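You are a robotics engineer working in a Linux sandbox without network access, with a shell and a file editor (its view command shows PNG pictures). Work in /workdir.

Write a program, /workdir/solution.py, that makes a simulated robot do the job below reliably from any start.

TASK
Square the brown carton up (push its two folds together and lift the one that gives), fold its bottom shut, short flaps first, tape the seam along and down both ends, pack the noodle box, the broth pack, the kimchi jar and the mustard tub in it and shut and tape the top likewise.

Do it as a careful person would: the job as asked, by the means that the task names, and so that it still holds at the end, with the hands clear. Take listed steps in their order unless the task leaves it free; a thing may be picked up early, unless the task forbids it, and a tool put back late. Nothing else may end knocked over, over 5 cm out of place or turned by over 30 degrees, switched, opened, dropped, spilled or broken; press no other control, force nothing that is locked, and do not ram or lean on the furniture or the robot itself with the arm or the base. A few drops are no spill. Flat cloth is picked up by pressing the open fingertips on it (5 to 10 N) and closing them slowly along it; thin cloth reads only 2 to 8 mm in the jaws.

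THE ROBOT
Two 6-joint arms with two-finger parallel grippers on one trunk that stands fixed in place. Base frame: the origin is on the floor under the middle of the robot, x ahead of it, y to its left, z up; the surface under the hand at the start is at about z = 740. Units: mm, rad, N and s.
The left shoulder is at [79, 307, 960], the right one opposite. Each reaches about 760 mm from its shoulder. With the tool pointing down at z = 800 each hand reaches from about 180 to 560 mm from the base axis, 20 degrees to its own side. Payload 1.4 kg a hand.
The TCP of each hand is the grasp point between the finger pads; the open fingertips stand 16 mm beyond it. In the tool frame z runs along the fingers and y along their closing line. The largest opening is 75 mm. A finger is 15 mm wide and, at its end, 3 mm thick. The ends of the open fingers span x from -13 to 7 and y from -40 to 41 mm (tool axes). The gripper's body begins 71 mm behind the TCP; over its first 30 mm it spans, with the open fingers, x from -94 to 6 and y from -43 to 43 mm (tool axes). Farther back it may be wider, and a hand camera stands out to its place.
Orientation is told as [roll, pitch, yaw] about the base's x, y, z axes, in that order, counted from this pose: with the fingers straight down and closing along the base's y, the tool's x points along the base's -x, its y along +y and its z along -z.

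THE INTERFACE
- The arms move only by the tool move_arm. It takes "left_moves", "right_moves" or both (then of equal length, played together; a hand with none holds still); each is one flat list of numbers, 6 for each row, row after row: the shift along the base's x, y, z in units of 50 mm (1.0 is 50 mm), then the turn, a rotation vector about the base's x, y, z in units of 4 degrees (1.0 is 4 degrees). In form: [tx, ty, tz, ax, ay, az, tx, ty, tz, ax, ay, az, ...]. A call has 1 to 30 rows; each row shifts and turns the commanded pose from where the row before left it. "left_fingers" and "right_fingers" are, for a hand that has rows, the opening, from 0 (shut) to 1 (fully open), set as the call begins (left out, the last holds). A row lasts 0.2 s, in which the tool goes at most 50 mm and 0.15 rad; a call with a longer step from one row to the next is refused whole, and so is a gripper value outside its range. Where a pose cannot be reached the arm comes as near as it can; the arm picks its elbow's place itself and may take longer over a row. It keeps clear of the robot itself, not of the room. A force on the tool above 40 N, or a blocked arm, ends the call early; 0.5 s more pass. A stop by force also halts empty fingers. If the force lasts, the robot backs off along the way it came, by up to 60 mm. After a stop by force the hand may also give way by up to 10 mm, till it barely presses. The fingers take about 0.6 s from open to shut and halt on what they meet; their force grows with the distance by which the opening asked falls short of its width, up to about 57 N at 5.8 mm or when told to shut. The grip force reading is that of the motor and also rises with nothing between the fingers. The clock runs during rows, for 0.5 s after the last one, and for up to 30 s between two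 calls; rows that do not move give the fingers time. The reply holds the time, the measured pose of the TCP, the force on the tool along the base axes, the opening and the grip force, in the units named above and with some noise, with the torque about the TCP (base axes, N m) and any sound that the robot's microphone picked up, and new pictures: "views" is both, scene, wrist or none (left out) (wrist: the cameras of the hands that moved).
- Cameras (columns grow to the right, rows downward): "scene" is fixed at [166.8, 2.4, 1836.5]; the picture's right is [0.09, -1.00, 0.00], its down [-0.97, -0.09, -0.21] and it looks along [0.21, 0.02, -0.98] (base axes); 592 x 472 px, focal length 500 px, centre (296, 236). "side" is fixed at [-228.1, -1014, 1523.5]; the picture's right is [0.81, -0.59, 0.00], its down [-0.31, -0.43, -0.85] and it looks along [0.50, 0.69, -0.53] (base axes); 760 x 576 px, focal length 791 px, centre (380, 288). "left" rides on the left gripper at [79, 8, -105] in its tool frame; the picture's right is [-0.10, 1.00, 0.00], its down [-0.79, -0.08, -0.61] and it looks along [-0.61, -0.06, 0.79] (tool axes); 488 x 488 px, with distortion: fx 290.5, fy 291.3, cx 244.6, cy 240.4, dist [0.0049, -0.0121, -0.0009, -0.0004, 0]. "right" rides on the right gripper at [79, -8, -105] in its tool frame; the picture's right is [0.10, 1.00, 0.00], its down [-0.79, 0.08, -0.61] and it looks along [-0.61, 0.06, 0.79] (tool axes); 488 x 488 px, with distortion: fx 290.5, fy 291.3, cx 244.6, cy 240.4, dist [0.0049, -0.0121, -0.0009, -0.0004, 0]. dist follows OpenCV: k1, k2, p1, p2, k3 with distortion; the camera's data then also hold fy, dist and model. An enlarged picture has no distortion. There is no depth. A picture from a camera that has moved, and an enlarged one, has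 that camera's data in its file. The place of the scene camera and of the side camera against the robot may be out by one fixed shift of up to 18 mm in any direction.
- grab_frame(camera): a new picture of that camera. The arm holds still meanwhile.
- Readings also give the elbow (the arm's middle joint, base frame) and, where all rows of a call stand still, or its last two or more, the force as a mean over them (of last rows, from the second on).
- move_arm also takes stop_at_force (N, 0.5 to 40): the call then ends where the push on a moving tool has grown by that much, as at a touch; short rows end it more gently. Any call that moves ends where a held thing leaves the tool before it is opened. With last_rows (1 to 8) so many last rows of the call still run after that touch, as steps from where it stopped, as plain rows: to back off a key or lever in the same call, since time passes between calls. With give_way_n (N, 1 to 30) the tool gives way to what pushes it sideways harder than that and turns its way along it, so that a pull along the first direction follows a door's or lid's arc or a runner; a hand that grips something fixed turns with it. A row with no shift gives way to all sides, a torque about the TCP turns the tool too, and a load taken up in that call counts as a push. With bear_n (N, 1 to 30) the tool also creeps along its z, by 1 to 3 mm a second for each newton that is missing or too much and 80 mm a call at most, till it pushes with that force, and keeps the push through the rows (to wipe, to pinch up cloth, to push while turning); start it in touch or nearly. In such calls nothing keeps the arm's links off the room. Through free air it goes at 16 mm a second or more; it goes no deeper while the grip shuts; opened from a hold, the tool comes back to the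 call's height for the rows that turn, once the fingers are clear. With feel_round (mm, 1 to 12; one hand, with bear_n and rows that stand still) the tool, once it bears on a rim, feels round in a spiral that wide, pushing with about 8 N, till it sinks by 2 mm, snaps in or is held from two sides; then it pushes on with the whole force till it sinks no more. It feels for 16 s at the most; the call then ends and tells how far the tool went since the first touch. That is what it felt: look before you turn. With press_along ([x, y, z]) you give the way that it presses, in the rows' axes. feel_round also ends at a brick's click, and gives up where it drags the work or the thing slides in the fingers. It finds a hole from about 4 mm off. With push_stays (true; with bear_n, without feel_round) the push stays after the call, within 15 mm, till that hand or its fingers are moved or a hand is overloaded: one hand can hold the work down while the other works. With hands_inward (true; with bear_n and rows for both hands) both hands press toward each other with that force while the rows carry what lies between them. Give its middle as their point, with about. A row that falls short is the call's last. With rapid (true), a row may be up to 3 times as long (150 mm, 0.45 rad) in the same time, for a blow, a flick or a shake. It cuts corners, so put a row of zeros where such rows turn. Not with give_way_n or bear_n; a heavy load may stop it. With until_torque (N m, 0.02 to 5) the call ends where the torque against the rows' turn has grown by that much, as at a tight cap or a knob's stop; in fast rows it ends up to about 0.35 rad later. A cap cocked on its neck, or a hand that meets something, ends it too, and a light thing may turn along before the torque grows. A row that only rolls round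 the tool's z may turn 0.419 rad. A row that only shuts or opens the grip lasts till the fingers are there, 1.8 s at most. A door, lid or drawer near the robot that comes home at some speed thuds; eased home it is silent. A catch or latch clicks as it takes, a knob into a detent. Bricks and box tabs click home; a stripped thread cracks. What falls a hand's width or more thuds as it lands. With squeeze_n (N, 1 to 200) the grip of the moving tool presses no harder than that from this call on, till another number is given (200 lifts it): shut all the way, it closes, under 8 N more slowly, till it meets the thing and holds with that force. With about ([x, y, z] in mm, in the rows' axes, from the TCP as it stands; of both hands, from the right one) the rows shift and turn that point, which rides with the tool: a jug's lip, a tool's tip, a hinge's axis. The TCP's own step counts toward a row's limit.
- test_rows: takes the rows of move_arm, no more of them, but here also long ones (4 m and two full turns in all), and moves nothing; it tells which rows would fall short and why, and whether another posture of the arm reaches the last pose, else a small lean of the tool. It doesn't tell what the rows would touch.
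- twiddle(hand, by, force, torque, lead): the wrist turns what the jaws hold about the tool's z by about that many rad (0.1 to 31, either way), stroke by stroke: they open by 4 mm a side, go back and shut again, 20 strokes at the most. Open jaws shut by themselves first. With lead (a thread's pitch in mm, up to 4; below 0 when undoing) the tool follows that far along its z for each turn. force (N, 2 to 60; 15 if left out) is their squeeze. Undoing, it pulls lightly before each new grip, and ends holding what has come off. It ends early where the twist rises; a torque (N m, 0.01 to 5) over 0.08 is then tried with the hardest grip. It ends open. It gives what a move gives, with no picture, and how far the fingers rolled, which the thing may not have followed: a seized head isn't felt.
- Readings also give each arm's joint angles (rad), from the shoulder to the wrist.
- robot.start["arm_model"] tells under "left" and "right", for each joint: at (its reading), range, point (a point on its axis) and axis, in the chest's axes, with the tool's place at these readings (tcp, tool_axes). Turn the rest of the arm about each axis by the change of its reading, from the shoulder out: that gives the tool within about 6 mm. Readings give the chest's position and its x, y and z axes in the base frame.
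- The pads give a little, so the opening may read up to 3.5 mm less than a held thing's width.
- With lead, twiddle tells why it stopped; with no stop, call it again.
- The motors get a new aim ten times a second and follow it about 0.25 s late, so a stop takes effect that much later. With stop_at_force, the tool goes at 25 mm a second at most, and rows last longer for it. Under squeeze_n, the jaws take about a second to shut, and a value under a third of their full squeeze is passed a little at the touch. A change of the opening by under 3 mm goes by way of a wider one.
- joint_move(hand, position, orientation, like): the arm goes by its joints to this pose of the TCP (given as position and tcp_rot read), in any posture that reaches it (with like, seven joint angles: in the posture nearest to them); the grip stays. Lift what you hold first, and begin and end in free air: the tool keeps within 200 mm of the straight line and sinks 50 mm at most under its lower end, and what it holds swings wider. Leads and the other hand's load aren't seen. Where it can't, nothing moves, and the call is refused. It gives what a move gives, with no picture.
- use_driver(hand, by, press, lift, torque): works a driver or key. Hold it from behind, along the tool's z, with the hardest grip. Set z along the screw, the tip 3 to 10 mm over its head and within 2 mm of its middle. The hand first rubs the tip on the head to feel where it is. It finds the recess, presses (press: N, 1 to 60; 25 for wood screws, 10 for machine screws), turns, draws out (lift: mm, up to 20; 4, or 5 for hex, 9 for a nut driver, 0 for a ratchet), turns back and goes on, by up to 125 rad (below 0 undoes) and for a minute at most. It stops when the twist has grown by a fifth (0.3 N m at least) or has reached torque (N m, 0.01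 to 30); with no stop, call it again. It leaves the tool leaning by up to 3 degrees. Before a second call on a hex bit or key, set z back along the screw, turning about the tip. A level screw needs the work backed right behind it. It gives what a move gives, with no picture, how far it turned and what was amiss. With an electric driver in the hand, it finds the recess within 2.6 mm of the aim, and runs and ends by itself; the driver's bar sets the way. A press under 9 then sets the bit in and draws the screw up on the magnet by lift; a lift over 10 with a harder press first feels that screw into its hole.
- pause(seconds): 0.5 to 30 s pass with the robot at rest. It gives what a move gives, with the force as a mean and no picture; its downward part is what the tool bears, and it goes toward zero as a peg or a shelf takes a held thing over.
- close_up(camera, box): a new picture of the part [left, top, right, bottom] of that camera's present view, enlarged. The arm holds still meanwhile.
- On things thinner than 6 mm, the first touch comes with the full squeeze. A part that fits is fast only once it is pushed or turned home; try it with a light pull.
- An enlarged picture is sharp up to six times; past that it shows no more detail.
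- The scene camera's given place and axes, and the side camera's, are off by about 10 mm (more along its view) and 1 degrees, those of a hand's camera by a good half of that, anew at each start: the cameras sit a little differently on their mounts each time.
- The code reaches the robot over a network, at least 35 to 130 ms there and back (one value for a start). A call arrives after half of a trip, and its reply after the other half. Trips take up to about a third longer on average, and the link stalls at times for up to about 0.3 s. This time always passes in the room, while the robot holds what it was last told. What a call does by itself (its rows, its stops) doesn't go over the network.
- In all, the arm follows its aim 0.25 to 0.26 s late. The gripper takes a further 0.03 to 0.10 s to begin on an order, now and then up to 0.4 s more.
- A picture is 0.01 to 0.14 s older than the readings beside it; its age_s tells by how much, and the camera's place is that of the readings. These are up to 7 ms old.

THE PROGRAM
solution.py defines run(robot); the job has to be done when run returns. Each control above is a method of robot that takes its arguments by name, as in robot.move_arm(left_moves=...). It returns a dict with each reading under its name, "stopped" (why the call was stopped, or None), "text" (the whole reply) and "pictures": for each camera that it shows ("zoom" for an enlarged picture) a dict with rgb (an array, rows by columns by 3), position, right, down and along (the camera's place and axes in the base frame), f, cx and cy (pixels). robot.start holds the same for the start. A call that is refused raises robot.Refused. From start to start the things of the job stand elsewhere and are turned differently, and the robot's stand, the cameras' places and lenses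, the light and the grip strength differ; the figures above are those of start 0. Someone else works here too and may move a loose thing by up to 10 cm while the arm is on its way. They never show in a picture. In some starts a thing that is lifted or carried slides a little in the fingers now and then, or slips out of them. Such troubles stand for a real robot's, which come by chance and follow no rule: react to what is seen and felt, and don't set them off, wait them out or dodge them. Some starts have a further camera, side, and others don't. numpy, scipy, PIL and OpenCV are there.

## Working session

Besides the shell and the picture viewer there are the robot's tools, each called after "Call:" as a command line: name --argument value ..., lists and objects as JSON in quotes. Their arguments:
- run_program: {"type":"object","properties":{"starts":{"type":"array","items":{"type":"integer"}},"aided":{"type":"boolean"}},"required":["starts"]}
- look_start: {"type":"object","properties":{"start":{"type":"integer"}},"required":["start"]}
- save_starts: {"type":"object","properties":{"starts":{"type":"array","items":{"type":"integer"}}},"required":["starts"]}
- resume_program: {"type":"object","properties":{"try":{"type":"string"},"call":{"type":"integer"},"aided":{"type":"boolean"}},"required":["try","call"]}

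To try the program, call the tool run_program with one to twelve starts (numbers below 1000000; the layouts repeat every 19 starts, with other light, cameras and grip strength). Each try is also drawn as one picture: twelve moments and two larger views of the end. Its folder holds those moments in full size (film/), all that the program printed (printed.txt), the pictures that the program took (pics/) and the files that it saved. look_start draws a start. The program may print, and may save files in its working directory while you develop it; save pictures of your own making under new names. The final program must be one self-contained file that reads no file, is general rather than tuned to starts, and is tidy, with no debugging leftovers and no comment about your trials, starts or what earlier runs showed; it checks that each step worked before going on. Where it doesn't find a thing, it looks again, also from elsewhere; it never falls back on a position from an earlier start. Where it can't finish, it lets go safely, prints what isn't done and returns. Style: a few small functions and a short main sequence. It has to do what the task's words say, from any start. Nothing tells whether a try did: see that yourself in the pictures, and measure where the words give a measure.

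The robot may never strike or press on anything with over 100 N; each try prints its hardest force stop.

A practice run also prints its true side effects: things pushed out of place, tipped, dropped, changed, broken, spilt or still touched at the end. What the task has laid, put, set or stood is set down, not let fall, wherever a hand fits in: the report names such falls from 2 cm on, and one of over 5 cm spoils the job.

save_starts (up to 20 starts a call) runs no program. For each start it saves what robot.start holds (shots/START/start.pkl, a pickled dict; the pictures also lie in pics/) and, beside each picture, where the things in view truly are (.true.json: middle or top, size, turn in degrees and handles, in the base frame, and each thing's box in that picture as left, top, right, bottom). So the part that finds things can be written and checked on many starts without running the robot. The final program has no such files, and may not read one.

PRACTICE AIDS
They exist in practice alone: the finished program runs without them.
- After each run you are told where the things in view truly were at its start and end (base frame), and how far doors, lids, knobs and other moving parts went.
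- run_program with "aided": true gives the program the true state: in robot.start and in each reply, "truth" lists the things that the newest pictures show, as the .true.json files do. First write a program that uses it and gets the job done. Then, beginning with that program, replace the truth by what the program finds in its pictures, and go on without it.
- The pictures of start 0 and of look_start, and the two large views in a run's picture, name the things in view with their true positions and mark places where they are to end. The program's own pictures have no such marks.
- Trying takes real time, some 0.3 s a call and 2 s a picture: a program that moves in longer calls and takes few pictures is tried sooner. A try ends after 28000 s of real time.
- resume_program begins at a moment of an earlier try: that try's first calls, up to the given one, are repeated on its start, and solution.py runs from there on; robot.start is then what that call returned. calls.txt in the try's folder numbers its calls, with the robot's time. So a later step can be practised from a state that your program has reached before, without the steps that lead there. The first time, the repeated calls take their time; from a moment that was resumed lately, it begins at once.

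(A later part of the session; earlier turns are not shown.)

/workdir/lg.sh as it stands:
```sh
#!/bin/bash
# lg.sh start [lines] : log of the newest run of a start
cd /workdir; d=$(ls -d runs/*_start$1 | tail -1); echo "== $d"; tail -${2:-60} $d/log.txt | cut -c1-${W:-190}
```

Call:
run_program --starts '[6,0,17]' --aided true

```text
start 6: the program ran to its end; ended at 91 s after 44 calls; force stops 0; side effects: carton is still touched; carton right is still touched; carton back is still touched; carton left is still touched; picture: runs/063_start6/film.png
truly, at the start (base frame, mm): brown carton middle [396.0, -35.0, 742.0], turned -90.0 degrees; noodle box middle [411.0, 259.0, 757.0], turned -8.0 degrees; brown carton inside top [346.0, -35.0, 818.0], turned -90.0 degrees; broth pack middle [429.0, 158.0, 772.0], turned -113.0 degrees; kimchi jar middle [604.0, 205.0, 770.0], turned -64.0 degrees; mustard tub middle [568.0, 332.0, 760.0], turned -113.0 degrees; brown carton front bottom flap middle [302.0, -35.0, 742.0], turned to 0.0 degrees (shut 90.0, open 0.0); brown carton left bottom flap middle [306.0, 0.0, 748.0], turned to 0.0 degrees (shut 90.0, open 0.0); brown carton back bottom flap middle [301.0, -185.0, 751.0], turned to 0.0 degrees (shut 90.0, open 0.0); brown carton left wall middle [396.0, 0.0, 748.0], turned to 2.0 degrees (shut 90.0, open 0.0); brown carton right bottom flap middle [305.0, -220.0, 744.0], turned to -0.0 degrees (shut 90.0, open 0.0); brown carton back wall middle [395.0, -185.0, 751.0], turned to 178.0 degrees (shut 90.0, open 0.0); splash pan middle [375.0, 410.0, 749.0], turned -78.0 degrees; brown carton right wall middle [395.0, -221.0, 744.0], turned to 2.0 degrees (shut 90.0, open 0.0); brown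 carton left top flap middle [486.0, -1.0, 748.0], turned to 0.0 degrees (shut 90.0, open 0.0); brown carton front top flap middle [490.0, -36.0, 742.0], turned to 0.0 degrees (shut 90.0, open 0.0)
truly, at the end (base frame, mm): brown carton middle [384.0, 20.0, 742.0], turned -90.0 degrees; noodle box middle [411.0, 259.0, 757.0], turned -8.0 degrees; brown carton inside top [334.0, 20.0, 818.0], turned -90.0 degrees; broth pack middle [482.0, 345.0, 772.0], turned -116.0 degrees; kimchi jar middle [604.0, 205.0, 770.0], turned -64.0 degrees; mustard tub middle [568.0, 332.0, 760.0], turned -113.0 degrees; brown carton left wall middle [384.0, 56.0, 752.0], turned to 4.6 degrees (shut 90.0, open 0.0); brown carton right wall middle [385.0, -165.0, 748.0], turned to 4.6 degrees (shut 90.0, open 0.0); brown carton back wall middle [385.0, -129.0, 758.0], turned to 175.4 degrees (shut 90.0, open 0.0); brown carton right top flap middle [475.0, -164.0, 748.0], turned to -0.0 degrees (shut 90.0, open 0.0); brown carton left top flap middle [474.0, 56.0, 752.0], turned to 0.0 degrees (shut 90.0, open 0.0); brown carton left bottom flap middle [294.0, 56.0, 752.0], turned to 0.0 degrees (shut 90.0, open 0.0); brown carton right bottom flap middle [295.0, -165.0, 748.0], turned to -0.0 degrees (shut 90.0, open 0.0); brown carton back top flap middle [478.0, -129.0, 758.0], turned to 0.0 degrees (shut 90.0, open 0.0); brown carton front top flap middle [478.0, 21.0, 742.0], turned to 0.1 degrees (shut 90.0, open 0.0); brown carton front bottom flap middle [290.0, 20.0, 742.0], turned to 0.1 degrees (shut 90.0, open 0.0)
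truly, parts that move: brown carton front bottom flap turns from 90 (shut) to 0 (open) degrees: 0 at the start, 0 to 0.1 on the way, 0.1 at the end; brown carton left bottom flap turns from 90 (shut) to 0 (open) degrees: 0 at the start, 0 to 0 on the way, 0 at the end; brown carton back bottom flap turns from 90 (shut) to 0 (open) degrees: 0 at the start, 0 to 0 on the way, 0 at the end; brown carton left wall turns from 90 (shut) to 0 (open) degrees: 2 at the start, 2 to 4.6 on the way, 4.6 at the end; brown carton right bottom flap turns from 90 (shut) to 0 (open) degrees: -0 at the start, -0 to -0 on the way, -0 at the end; brown carton back wall turns from 90 (shut) to 0 (open) degrees: 178 at the start, 175.4 to 178 on the way, 175.4 at the end; brown carton right wall turns from 90 (shut) to 0 (open) degrees: 2 at the start, 2 to 4.6 on the way, 4.6 at the end; brown carton left top flap turns from 90 (shut) to 0 (open) degrees: 0 at the start, 0 to 0 on the way, 0 at the end

start 0: the program ran to its end; ended at 122 s after 55 calls; force stops 0; side effects: carton is still touched; carton right is still touched; carton back is still touched; carton left is still touched; picture: runs/063_start0/film.png
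truly, at the start (base frame, mm): noodle box middle [392.0, 62.0, 757.0], turned -1.0 degrees; brown carton inside top [400.0, -180.0, 818.0], turned -107.0 degrees; broth pack middle [307.0, -72.0, 772.0], turned 24.0 degrees; kimchi jar middle [460.0, -22.0, 770.0], turned -100.0 degrees; mustard tub middle [569.0, -18.0, 760.0], turned 170.0 degrees; brown carton back bottom flap middle [314.0, -310.0, 751.0], turned to 0.0 degrees (shut 90.0, open 0.0); brown carton back wall middle [403.0, -338.0, 751.0], turned to 178.0 degrees (shut 90.0, open 0.0); tie ring middle [358.0, 385.0, 746.0], turned -45.0 degrees; brown carton right bottom flap middle [307.0, -345.0, 744.0], turned to -0.0 degrees (shut 90.0, open 0.0); brown carton right wall middle [393.0, -372.0, 744.0], turned to 2.0 degrees (shut 90.0, open 0.0); brown carton front bottom flap middle [358.0, -167.0, 742.0], turned to 0.0 degrees (shut 90.0, open 0.0); brown carton back top flap middle [493.0, -366.0, 751.0], turned to 0.0 degrees (shut 90.0, open 0.0); brown carton left bottom flap middle [372.0, -135.0, 748.0], turned to 0.0 degrees (shut 90.0, open 0.0); brown carton left wall middle [458.0, -162.0, 748.0], turned to 2.0 degrees (shut 90.0, open 0.0); brown carton right top flap middle [479.0, -398.0, 744.0], turned to -0.0 degrees (shut 90.0, open 0.0); brown carton front top flap middle [537.0, -223.0, 742.0], turned to 0.0 degrees (shut 90.0, open 0.0)
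truly, at the end (base frame, mm): brown carton middle [405.0, -173.0, 742.0], turned -91.0 degrees; noodle box middle [392.0, 62.0, 757.0], turned -1.0 degrees; brown carton inside top [355.0, -172.0, 818.0], turned -91.0 degrees; broth pack middle [516.0, 212.0, 772.0], turned -5.0 degrees; kimchi jar middle [484.0, 136.0, 770.0], turned -100.0 degrees; mustard tub middle [569.0, -18.0, 760.0], turned 170.0 degrees; brown carton left wall middle [405.0, -137.0, 752.0], turned to 4.7 degrees (shut 90.0, open 0.0); brown carton right wall middle [401.0, -358.0, 748.0], turned to 4.7 degrees (shut 90.0, open 0.0); brown carton back wall middle [402.0, -322.0, 758.0], turned to 175.3 degrees (shut 90.0, open 0.0); brown carton left bottom flap middle [316.0, -136.0, 752.0], turned to 0.0 degrees (shut 90.0, open 0.0); brown carton right top flap middle [491.0, -359.0, 748.0], turned to 0.0 degrees (shut 90.0, open 0.0); brown carton left top flap middle [495.0, -139.0, 752.0], turned to 0.0 degrees (shut 90.0, open 0.0); brown carton right bottom flap middle [311.0, -356.0, 748.0], turned to 0.0 degrees (shut 90.0, open 0.0); brown carton back top flap middle [495.0, -324.0, 758.0], turned to 0.0 degrees (shut 90.0, open 0.0); brown carton front bottom flap middle [311.0, -171.0, 742.0], turned to 0.1 degrees (shut 90.0, open 0.0); brown carton front top flap middle [499.0, -175.0, 742.0], turned to 0.0 degrees (shut 90.0, open 0.0)
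truly, parts that move: brown carton back bottom flap turns from 90 (shut) to 0 (open) degrees: 0 at the start, 0 to 0 on the way, 0 at the end; brown carton back wall turns from 90 (shut) to 0 (open) degrees: 178 at the start, 175.2 to 178 on the way, 175.3 at the end; brown carton right bottom flap turns from 90 (shut) to 0 (open) degrees: -0 at the start, -0 to -0 on the way, 0 at the end; brown carton right wall turns from 90 (shut) to 0 (open) degrees: 2 at the start, 2 to 4.8 on the way, 4.7 at the end; brown carton front bottom flap turns from 90 (shut) to 0 (open) degrees: 0 at the start, 0 to 0.1 on the way, 0.1 at the end; brown carton back top flap turns from 90 (shut) to 0 (open) degrees: 0 at the start, 0 to 0 on the way, 0 at the end; brown carton left bottom flap turns from 90 (shut) to 0 (open) degrees: 0 at the start, 0 to 0 on the way, 0 at the end; brown carton left wall turns from 90 (shut) to 0 (open) degrees: 2 at the start, 2 to 4.8 on the way, 4.7 at the end

start 17: the program ran to its end; ended at 119 s after 56 calls; force stops 0; side effects: carton is still touched; carton back is still touched; carton left is still touched; picture: runs/063_start17/film.png
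truly, at the start (base frame, mm): brown carton middle [261.0, -154.0, 742.0], turned -74.0 degrees; noodle box middle [337.0, 89.0, 757.0], turned 82.0 degrees; brown carton inside top [213.0, -168.0, 818.0], turned -74.0 degrees; broth pack middle [252.0, 158.0, 772.0], turned -115.0 degrees; kimchi jar middle [449.0, 85.0, 770.0], turned -114.0 degrees; mustard tub middle [420.0, 224.0, 760.0], turned 29.0 degrees; brown carton back wall middle [302.0, -298.0, 751.0], turned to 178.0 degrees (shut 90.0, open 0.0); brown carton back top flap middle [392.0, -272.0, 751.0], turned to 0.0 degrees (shut 90.0, open 0.0); brown carton front top flap middle [351.0, -128.0, 742.0], turned to 0.0 degrees (shut 90.0, open 0.0); brown carton left wall middle [251.0, -120.0, 748.0], turned to 2.0 degrees (shut 90.0, open 0.0); brown carton left top flap middle [337.0, -96.0, 748.0], turned to 0.0 degrees (shut 90.0, open 0.0); brown carton back bottom flap middle [212.0, -324.0, 751.0], turned to 0.0 degrees (shut 90.0, open 0.0); brown carton front bottom flap middle [171.0, -180.0, 742.0], turned to 0.0 degrees (shut 90.0, open 0.0); brown carton left bottom flap middle [165.0, -145.0, 748.0], turned to 0.0 degrees (shut 90.0, open 0.0); red tape gun middle [366.0, -462.0, 769.0], turned -1.0 degrees; splash pan middle [275.0, 310.0, 749.0], turned -78.0 degrees
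truly, at the end (base frame, mm): brown carton middle [399.0, -70.0, 742.0], turned -89.0 degrees; noodle box middle [499.0, 256.0, 757.0], turned 95.0 degrees; brown carton inside top [349.0, -71.0, 818.0], turned -89.0 degrees; broth pack middle [252.0, 158.0, 772.0], turned -115.0 degrees; kimchi jar middle [414.0, 301.0, 770.0], turned -113.0 degrees; mustard tub middle [420.0, 224.0, 760.0], turned 29.0 degrees; brown carton left wall middle [399.0, -35.0, 750.0], turned to 3.7 degrees (shut 90.0, open 0.0); brown carton right wall middle [401.0, -255.0, 747.0], turned to 3.7 degrees (shut 90.0, open 0.0); brown carton back wall middle [400.0, -220.0, 755.0], turned to 176.3 degrees (shut 90.0, open 0.0); red tape gun middle [366.0, -462.0, 769.0], turned -1.0 degrees; brown carton left bottom flap middle [309.0, -36.0, 750.0], turned to 0.0 degrees (shut 90.0, open 0.0); brown carton right bottom flap middle [311.0, -256.0, 747.0], turned to -0.0 degrees (shut 90.0, open 0.0); brown carton left top flap middle [488.0, -34.0, 750.0], turned to 0.3 degrees (shut 90.0, open 0.0); brown carton back bottom flap middle [307.0, -221.0, 755.0], turned to 0.0 degrees (shut 90.0, open 0.0); brown carton front bottom flap middle [305.0, -71.0, 742.0], turned to 0.0 degrees (shut 90.0, open 0.0); brown carton back top flap middle [494.0, -219.0, 755.0], turned to 0.0 degrees (shut 90.0, open 0.0)
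truly, parts that move: brown carton back wall turns from 90 (shut) to 0 (open) degrees: 178 at the start, 176.3 to 178 on the way, 176.3 at the end; brown carton back top flap turns from 90 (shut) to 0 (open) degrees: 0 at the start, 0 to 0 on the way, 0 at the end; brown carton front top flap turns from 90 (shut) to 0 (open) degrees: 0 at the start, 0 to 0.1 on the way, 0.1 at the end; brown carton left wall turns from 90 (shut) to 0 (open) degrees: 2 at the start, 2 to 3.7 on the way, 3.7 at the end; brown carton left top flap turns from 90 (shut) to 0 (open) degrees: 0 at the start, 0 to 0.4 on the way, 0.3 at the end; brown carton back bottom flap turns from 90 (shut) to 0 (open) degrees: 0 at the start, 0 to 0 on the way, 0 at the end; brown carton front bottom flap turns from 90 (shut) to 0 (open) degrees: 0 at the start, 0 to 0 on the way, 0 at the end; brown carton left bottom flap turns from 90 (shut) to 0 (open) degrees: 0 at the start, 0 to 0 on the way, 0 at the end
```

```bash
cd /workdir; for s in 6 0 17; do ./lg.sh $s 45 | grep -v "wrist\|^  File\|^    "; done
```

```text
== runs/063_start6
tips [-14  -9   0]0.69 [ -1 -10  -0]0.65
 13#6 place_camera  -> None [ 8 10 -6]
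 19#8 find_limits  -> None F(630,-135,740|-4)F(247,-110,740|-4)
 24#11 survey  ->  F(400,-107,740|90)nooF(424,258,740|-8)[411.0, 259.0, 757.0] broF(439,157,740|63)[429.0, 158.0, 772.0] kimF(616,206,740|-0)[604.0, 205.0, 770.0] musF(579,332,740|-0)[568.0,
 27#13 find_carton F(411,-110,740|90) -> F(411,-110,740|90) sup1.00 
 27#13 plan_move broth pack -> ((0.00,[ 0  0 45],R),F(485,345,740|66)) 
 40#19 pick_up l broth pack (0.00,[ 0  0 45],R) 875 -> 730.00 w40.3 mount[-6 -3 13]
 47#22 let_go l 26 -> None [485 346 775]
 52#26 find_carton F(411,-110,740|90) -> F(411,-110,740|90) sup1.00 
 66#32 drag F(411,-110,740|90) F(400,-72,740|90) -> None 
 70#34 find_carton F(400,-72,740|90) -> F(397,-72,740|90) sup1.00 
 91#44 square_up F(403,-397,740|-4) FAILED Failed the right hand slipped off the fold
Traceback (most recent call last):
<run_path>.Failed: the right hand slipped off the fold

== runs/063_start0
tips [-1  8 -0]0.60 [-0  5  0]0.50
 12#6 place_camera  -> None [  1  -6 -13]
 19#8 find_limits  -> None F(652,-295,740|-2)F(245,-281,740|-2)
 24#11 survey  ->  F(400,-170,740|90)nooF(393,58,740|-0)[392.0, 62.0, 757.0] broF(312,-80,740|27)[307.0, -72.0, 772.0] kimF(466,-26,740|0)[460.0, -22.0, 770.0] musF(573,-20,740|-0)[569.0, -1
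 26#13 find_carton F(433,-270,740|74) -> F(433,-270,740|74) sup0.99 rW=2
 26#13 plan_move kimchi jar -> ((0.00,[ 0  0 41],R),F(485,135,740|0)) 
 40#19 pick_up l kimchi jar (0.00,[ 0  0 41],R) 875 -> 738.09 w53.5 mount[ 1  3 10]
 47#22 let_go l 26 -> None [484 135 774]
 49#24 plan_move broth pack -> ((0.00,[ 0  0 45],R),F(515,210,740|-3)) 
 62#30 pick_up l broth pack (0.00,[ 0  0 45],R) 875 -> 733.57 w55.8 mount[-0  2 10]
 70#33 let_go l 26 -> None [516 209 779]
 78#37 find_carton F(433,-270,740|74) -> F(433,-270,740|74) sup1.00 rW=2
 94#43 drag F(433,-270,740|74) F(400,-270,740|90) -> None 
 99#45 find_carton F(400,-270,740|90) -> F(409,-269,740|90) sup0.99 rW=2
122#55 square_up F(405,-606,740|6) FAILED Failed the right hand slipped off the fold
Traceback (most recent call last):
<run_path>.Failed: the right hand slipped off the fold

== runs/063_start17
tips [-29  18  -0]0.62 [-24  21  -0]0.56
 13#6 place_camera  -> None [ 26 -19  11]
 20#9 find_limits  -> None F(550,-253,740|0)F(170,-253,740|0)
 25#12 survey  ->  F(400,-170,740|90)nooF(345,84,740|82)[337.0, 89.0, 757.0] broF(261,152,740|63)[252.0, 158.0, 772.0] kimF(458,82,740|0)[449.0, 85.0, 770.0] musF(428,219,740|-0)[420.0, 224.
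 26#14 find_carton F(289,-228,740|106) -> F(289,-228,740|106) sup0.73 
 26#14 plan_move noodle box -> ((0.00,[ 0  0 15],R),F(500,255,740|97)) 
 40#20 pick_up l noodle box (0.00,[ 0  0 15],R) 875 -> 733.14 w48.8 mount[ 4  0 -3]
 46#23 let_go l 26 -> None [500 256 747]
 49#25 plan_move kimchi jar -> ((0.00,[ 0  0 41],R),F(410,300,740|0)) 
 63#31 pick_up l kimchi jar (0.00,[ 0  0 41],R) 875 -> 738.45 w53.3 mount[ 4  1 -2]
 70#34 let_go l 26 -> None [411 300 780]
 74#38 find_carton F(289,-228,740|106) -> F(289,-228,740|106) sup0.72 
 92#44 drag F(289,-228,740|106) F(400,-159,740|90) -> None 
 97#46 find_carton F(400,-159,740|90) -> F(406,-158,740|90) sup0.98 
119#56 square_up F(283,-484,740|-4) FAILED Failed the right hand slipped off the fold
Traceback (most recent call last):
<run_path>.Failed: the right hand slipped off the fold
```

```bash
cd /workdir && ls && wc -l src/*.py && cat build.sh && cat exp/a1.py
```

```text
build.sh
ed.py
exp
last.sh
lg.sh
mv.sh
old
pics
pv.sh
runs
shots
solution.py
src
start0
tools
view
  221 src/carton.py
  120 src/dev.py
  180 src/goods.py
  171 src/kin.py
   66 src/main.py
  169 src/motion.py
  142 src/scene.py
  202 src/tape.py
  132 src/vision.py
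 1403 total
#!/bin/bash
# build.sh [final | extra files...] : concatenates src files into solution.py
cd /workdir; S="src/kin.py src/motion.py src/vision.py src/scene.py src/goods.py src/carton.py src/tape.py src/main.py"
if [ "$1" = final ]; then cat $S > solution.py; else cat $S src/dev.py "$@" > solution.py; fi; python3 -m py_compile solution.py; rm -rf __pycache__
@guarded
def run(robot):
    scene = Scene(Rig(robot))
    gun = persist(scene, survey)
    pickle.dump((scene.bare, scene.carton.__dict__, scene.leaflet.__dict__, scene.edge.__dict__, gun.home.__dict__, {n: f and f.__dict__ for n, f in scene.things.items()}), open('survey.pkl', 'wb'))
    square_up(scene, gun.home)
    stand_up(scene)
    fold(scene, UPTURNED)
    swivel(scene, UPTURNED, TAPING_AZIMUTH, 4)
    tape(scene, gun, UPTURNED)
    swivel(scene, UPTURNED, 92, 4)
    turn_over(scene)
    for name in PACKING: pack(scene, name)
    scene.find_carton(scene.shape, scene.carton)
    shut(scene, gun, UPRIGHT, 8)
    gun.lay(gun.home)
    scene.rig.park()
```

```bash
cd /workdir && cat src/kin.py src/motion.py
```

```text
"""Square up, fold, tape, pack and shut a carton with two arms.

Millimetres, newtons and degrees in the robot's base frame; joint angles are in radians.
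"""
from itertools import product

import cv2
import numpy as np
from scipy.ndimage import uniform_filter1d
from scipy.spatial.transform import Rotation

TABLE = 740.0
X, Y, Z = np.eye(3)
ZERO = np.zeros(3)
DOWN = np.diag([-1.0, 1.0, -1.0])
RAD = np.pi / 180


class Failed(Exception):
    """A step of the job did not work."""


def check(condition, complaint):
    if not condition:
        raise Failed(complaint)


# ---------------------------------------------------------------- geometry

def vec(*a):
    return np.array(a, float)


def norm(v):
    return np.linalg.norm(v)


def unit(v):
    return np.asarray(v, float) / norm(v)


def sin(deg):
    return np.sin(deg * RAD)


def cos(deg):
    return np.cos(deg * RAD)


def azimuth_of(v):
    return np.arctan2(v[1], v[0]) / RAD


def turn(axis, deg):
    return cv2.Rodrigues(unit(axis) * deg * RAD)[0]


def rotvec(R):
    return Rotation.from_matrix(R).as_rotvec()


def aim(z, x):
    """Tool axes with the fingers along z and the camera's side toward x."""
    z = unit(z)
    x = unit(x - np.dot(x, z) * z)
    return np.column_stack([x, np.cross(z, x), z])


def slant(toward, by, ahead=X, then=0):
    """Straight down, leaned toward one level direction and then about it toward another."""
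    return sin(by) * toward + cos(by) * (sin(then) * ahead - cos(then) * Z)


def block(length, width, height, at=ZERO):
    return np.array(list(product((-length / 2, length / 2), (-width / 2, width / 2), (0, height)))) + at


def drum(width, height, at=ZERO):
    return np.array([(width / 2 * cos(a), width / 2 * sin(a), z) for a in range(0, 360, 15) for z in (0, height)]) + at


class Frame:
    """Where something stands: a point under its middle and the azimuth of its length."""

    def __init__(self, x, y, azimuth=0.0, z=TABLE):
        self.origin, self.azimuth = vec(x, y, z), azimuth
        self.axes = turn(Z, azimuth)
        self.along, self.across = self.axes[:, 0], self.axes[:, 1]

    def at(self, a=0, b=0, z=0):
        return self.origin + self.axes @ vec(a, b, z)

    def world(self, points):
        return self.origin + points @ self.axes.T

    def local(self, points):
        return (points - self.origin) @ self.axes

    def moved(self, a=0, b=0, z=0, by=0):
        x, y, z = self.at(a, b, z)
        return Frame(x, y, self.azimuth + by, z)

    def facing(self, azimuth, period=180):
        """The same, counted the way round that is nearest to an azimuth."""
        return self.moved(by=period * round((azimuth - self.azimuth) / period))

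    def toward(self, other, share):
        return self.moved(*share * self.local(other.origin), by=share * (other.azimuth - self.azimuth))

    def distance(self, other):
        return norm((other.origin - self.origin)[:2])


class Zone:
    """An upright block of space, with its corners rounded by a margin."""

    def __init__(self, frame, length, width, height=500, margin=0):
        self.frame, self.half, self.height, self.margin = frame, vec(length, width) / 2, height, margin

    def gap(self, points):
        local = self.frame.local(points)
        beside = np.linalg.norm(np.maximum(abs(local[:, :2]) - self.half, 0), axis=1) - self.margin
        return np.hypot(np.maximum(beside, 0), np.maximum(local[:, 2] - self.height, 0)).min()


# ---------------------------------------------------------------- the arms

SHOULDER = {'left': vec(60, 300, 960), 'right': vec(60, -300, 960)}
LINKS = [(Z, 20 * X), (Y, 264 * Z), (Y, 252.2 * Z), (Y, 73.9 * Z), (X, ZERO), (Z, vec(44, 0, 166.3))]
LIMITS = np.array([[-2.5, 2.5], [-1.536, 2.06], [0.21, 2.814], [-1.296, 1.776], [-1.536, 1.536], [-2.06, 2.06]])
STIFFNESS = vec(400, 400, 400, 13, 10.5, 10) * 1000
TCP, TIP = ZERO, vec(-3, 0, 16)
OPENING = 75.0


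def chain(side, q):
    """Axis and place of each joint, and the tool's pose, at these joint angles."""
    p, R, hinges = SHOULDER[side], np.eye(3), []
    for (axis, link), angle in zip(LINKS, q):
        hinges.append((R @ axis, p))
        R = R @ turn(axis, angle / RAD)
        p = p + R @ link
    return hinges, (p, R)


def joints(side, p, R):
    """The six joint angles for a tool pose, elbow up; the arm is stretched where the pose is too far."""
    upper, fore, wrist = (link[2] for _, link in LINKS[1:4])
    w = p - R @ LINKS[5][1] - SHOULDER[side]
    L = turn(Z, -azimuth_of(w)) @ R
    pitch = np.arctan2(L[0, 2], L[2, 2]) % (2 * np.pi)
    r = np.hypot(w[0], w[1]) - LINKS[0][1][0] - wrist * np.sin(pitch)
    h = w[2] - wrist * np.cos(pitch)
    bend = np.arccos(np.clip((r * r + h * h - upper ** 2 - fore ** 2) / (2 * upper * fore), -1, 1))
    lift = np.arctan2(r, h) - np.arctan2(fore * np.sin(bend), upper + fore * np.cos(bend))
    across = vec(np.cos(pitch), 0, -np.sin(pitch))
    roll = np.arctan2(-across @ L[:, 1], across @ L[:, 0])
    return vec(azimuth_of(w) * RAD, lift, bend, pitch - lift - bend, -np.arcsin(L[1, 2]), roll)


def slack(side, p, R):
    """How far (rad) the tightest joint is from its end at this pose; below 0: out of reach."""
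    q = joints(side, p, R)
    return min((q - LIMITS[:, 0]).min(), (LIMITS[:, 1] - q).min())


def nearest(side, p, R):
    """A pose, or where it is out of reach one near it that is not."""
    if slack(side, p, R) > 0.005:
        return p, R
    return chain(side, np.clip(joints(side, p, R), LIMITS[:, 0] + 0.005, LIMITS[:, 1] - 0.005))[1]


class Hand:
    """One arm. Its joints are springs, so it is aimed past where it is to be by what its loads bend it.

    An aim is a pair of the TCP's position and axes; p and R are the last one given.
    """

    def __init__(self, rig, side):
        self.rig, self.side, self.sign = rig, side, 1 if side == 'left' else -1
        self.weight, self.centre, self.mount, self.holds = 0.0, TCP, ZERO, None
        self.rest = chain(side, vec(self.sign * 1.1, -0.25, 1.65, 1.35, 0, 0))[1]
        self.sync()

    def read(self, name):
        return np.array(self.rig.last[self.side + '_' + name], float)

    @property
    def axes(self):
        return Rotation.from_euler('xyz', self.read('tcp_rot')).as_matrix() @ DOWN

    @property
    def width(self):
        return float(self.read('grip_width'))

    def where(self, point=TIP):
        return self.read('position') + self.axes @ point

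    def outward(self, P):
        return unit((P - SHOULDER[self.side]) * (1, 1, 0))

    def reaches(self, P, R, point=TIP):
        return slack(self.side, P - R @ point, R) > 0.06

    def leaned(self, P, R, point=TIP):
        """Axes R, leaned outward as far as it takes to reach P with them."""
        choices = (turn(np.cross(self.outward(P), Z), lean) @ R for lean in range(0, 60, 3))
        return next((Q for Q in choices if self.reaches(P, Q, point)), R)

    def pose(self, P, R, push=ZERO, point=TIP):
        """The aim that brings a point of the tool to P, with axes R, while it pushes there with this force."""
        p = P - R @ point
        q = joints(self.side, p, R)
        hinges, (reached, _) = chain(self.side, q)
        forces = [(P, push), (p + R @ self.centre, self.weight * Z)]
        torques = vec(*[sum(axis @ np.cross(at - place, f) for at, f in forces) for axis, place in hinges])
        bent, R = chain(self.side, q + torques / STIFFNESS)[1]
        return p + bent - reached, R

    def line(self, A, B, R, point=TIP):
        """The aims on the straight way from A to B."""
        return [self.pose(P, self.leaned(P, R, point), point=point) for P in np.linspace(A, B, 2 + int(norm(B - A) / 40))]

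    def swing(self, goal, start=None):
        """The aims on the way to a goal when each joint turns evenly."""
        a, b = joints(self.side, *(start or (self.p, self.R))), joints(self.side, *goal)
        steps = 1 + int(abs(b - a).max() / 0.25)
        return [chain(self.side, a + (b - a) * k / steps)[1] for k in range(1, steps)] + [goal]

    def rise(self, height, point=TIP):
        """The aims straight up to a height."""
        here = self.where(point)
        return self.line(here, vec(*here[:2], height), self.axes, point)[1:] if here[2] < height - 5 else [(self.p, self.R)]

    def route(self, P, R, height, point=TIP):
        """The aims up to a height, across and down to P."""
        up, down = self.rise(height, point), self.line(vec(*P[:2], max(height, P[2])), P, R, point)
        return up + self.swing(down[0], up[-1]) + down[1:]

    def sync(self):
        """Work the aim out from the readings; right only where the tool touches nothing."""
        self.p, self.R = self.pose(self.where(TCP), self.axes, point=TCP)

    def go(self, *aims, jaws=None, **options):
        return self.rig.play({self: list(aims)}, {self: jaws}, **options)

    def shift(self, d, **options):
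        return self.go((self.p + d, self.R), **options)

    def leave(self, d, **options):
        """Go by d into free air."""
        self.shift(d, **options)
        self.sync()

    def settle(self, P, R, point=TIP):
        """Bring a point of the free tool closely to P."""
        self.go(self.pose(P, R, point=point), speed=80)
        self.sync()
        self.go(self.pose(P, R, point=point), speed=60)

    def touch(self, d, force=4):
        """Feel along d; True where the tool met something."""
        return not self.shift(d, speed=15, stop_at_force=force)

    def bear(self, P, R, push, point=TIP, tries=6):
        """From P on, go the way of a push until something takes it; gives where the point then is."""
        way = unit(push)
        for _ in range(tries):
            p, Q = self.pose(P, R, push, point)
            self.go((p, Q), speed=50)
            free, F = self.pose(P, R, point=point)
            gone, give = (self.where(point) - P) @ way, (p + Q @ point - free - F @ point) @ way
            if gone < 0.35 * give:
                return self.where(point)
            P = P + gone * way
        raise Failed('the %s hand did not meet the carton' % self.side)

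    def grip(self, jaws, rows=4, **options):
        self.go(*[(self.p, self.R)] * rows, jaws=jaws, **options)


class Rig:
    """Both arms, and what the robot has heard."""

    def __init__(self, robot):
        self.robot, self.last, self.heard = robot, robot.start, []
        self.hands = self.left, self.right = Hand(self, 'left'), Hand(self, 'right')

    def play(self, paths, jaws=None, speed=220.0, spin=38.0, **options):
        """Take the hands through their aims together (mm/s, degrees/s). False where a touch ended it."""
        tracks = self.tracks(paths, speed, spin)
        for first in range(0, len(next(iter(tracks.values()))) - 1, 30):
            call = dict(options)
            for hand, track in tracks.items():
                part = track[first:first + 31]
                call[hand.side + '_moves'] = [float(v) for (p0, R0), (p1, R1) in zip(part, part[1:])
                                              for v in np.r_[(p1 - p0) / 50, rotvec(R1 @ R0.T) / (4 * RAD)]]
                if jaws and jaws.get(hand) is not None:
                    call[hand.side + '_fingers'] = min(jaws[hand] / OPENING, 1.0)
            self.last = self.robot.move_arm(**call)
            self.heard += ' '.join(line for line in self.last['text'].split('\n') if 'heard' in line).replace(',', ' ').split()
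            if self.last['stopped'] or 'out of reach' in self.last['text']:
                for hand in tracks:
                    hand.sync()
                check('stop_at_force' in options, self.last['stopped'] or 'a pose was out of reach')
                return False
            for hand, track in tracks.items():
                hand.p, hand.R = track[first:first + 31][-1]
        return True

    @staticmethod
    def tracks(paths, speed, spin):
        """The aims of each hand, row by row."""
        tracks = {hand: [(hand.p, hand.R)] for hand in paths}
        for k in range(max(map(len, paths.values()))):
            legs = {hand: (tracks[hand][-1], nearest(hand.side, *path[min(k, len(path) - 1)])) for hand, path in paths.items()}
            seconds = max(max(norm(p1 - p0) / speed, norm(rotvec(R1 @ R0.T)) / (spin * RAD)) for (p0, R0), (p1, R1) in legs.values())
            shares = np.linspace(0, 1, 1 + max(1, int(np.ceil(seconds / 0.2))))[1:]
            for hand, ((p0, R0), (p1, R1)) in legs.items():
                w = rotvec(R1 @ R0.T)
                tracks[hand] += [nearest(hand.side, p0 + (p1 - p0) * t, cv2.Rodrigues(w * t)[0] @ R0) for t in shares]
        return tracks

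    def both(self, aim_of, *steps, **options):
        """Take both hands through the aims that a function gives for each hand and step."""
        self.play({hand: [aim_of(hand, *step) for step in steps] for hand in self.hands}, **options)

    def gather(self, aim_of, step, left, right):
        """Swing both hands to such an aim, with their jaws open this wide."""
        self.play({hand: hand.swing(aim_of(hand, *step)) for hand in self.hands}, {self.left: left, self.right: right})

    def park(self, *hands):
        """Swing hands, or else both, to their sides, out of the scene camera's view of the table."""
        away = {hand: hand.swing(hand.rest) for hand in hands or self.hands if norm(hand.p - hand.rest[0]) > 5}
        if away:
            self.play(away)

    def picture(self, camera):
        return self.robot.grab_frame(camera=camera)['pictures'][camera]
```

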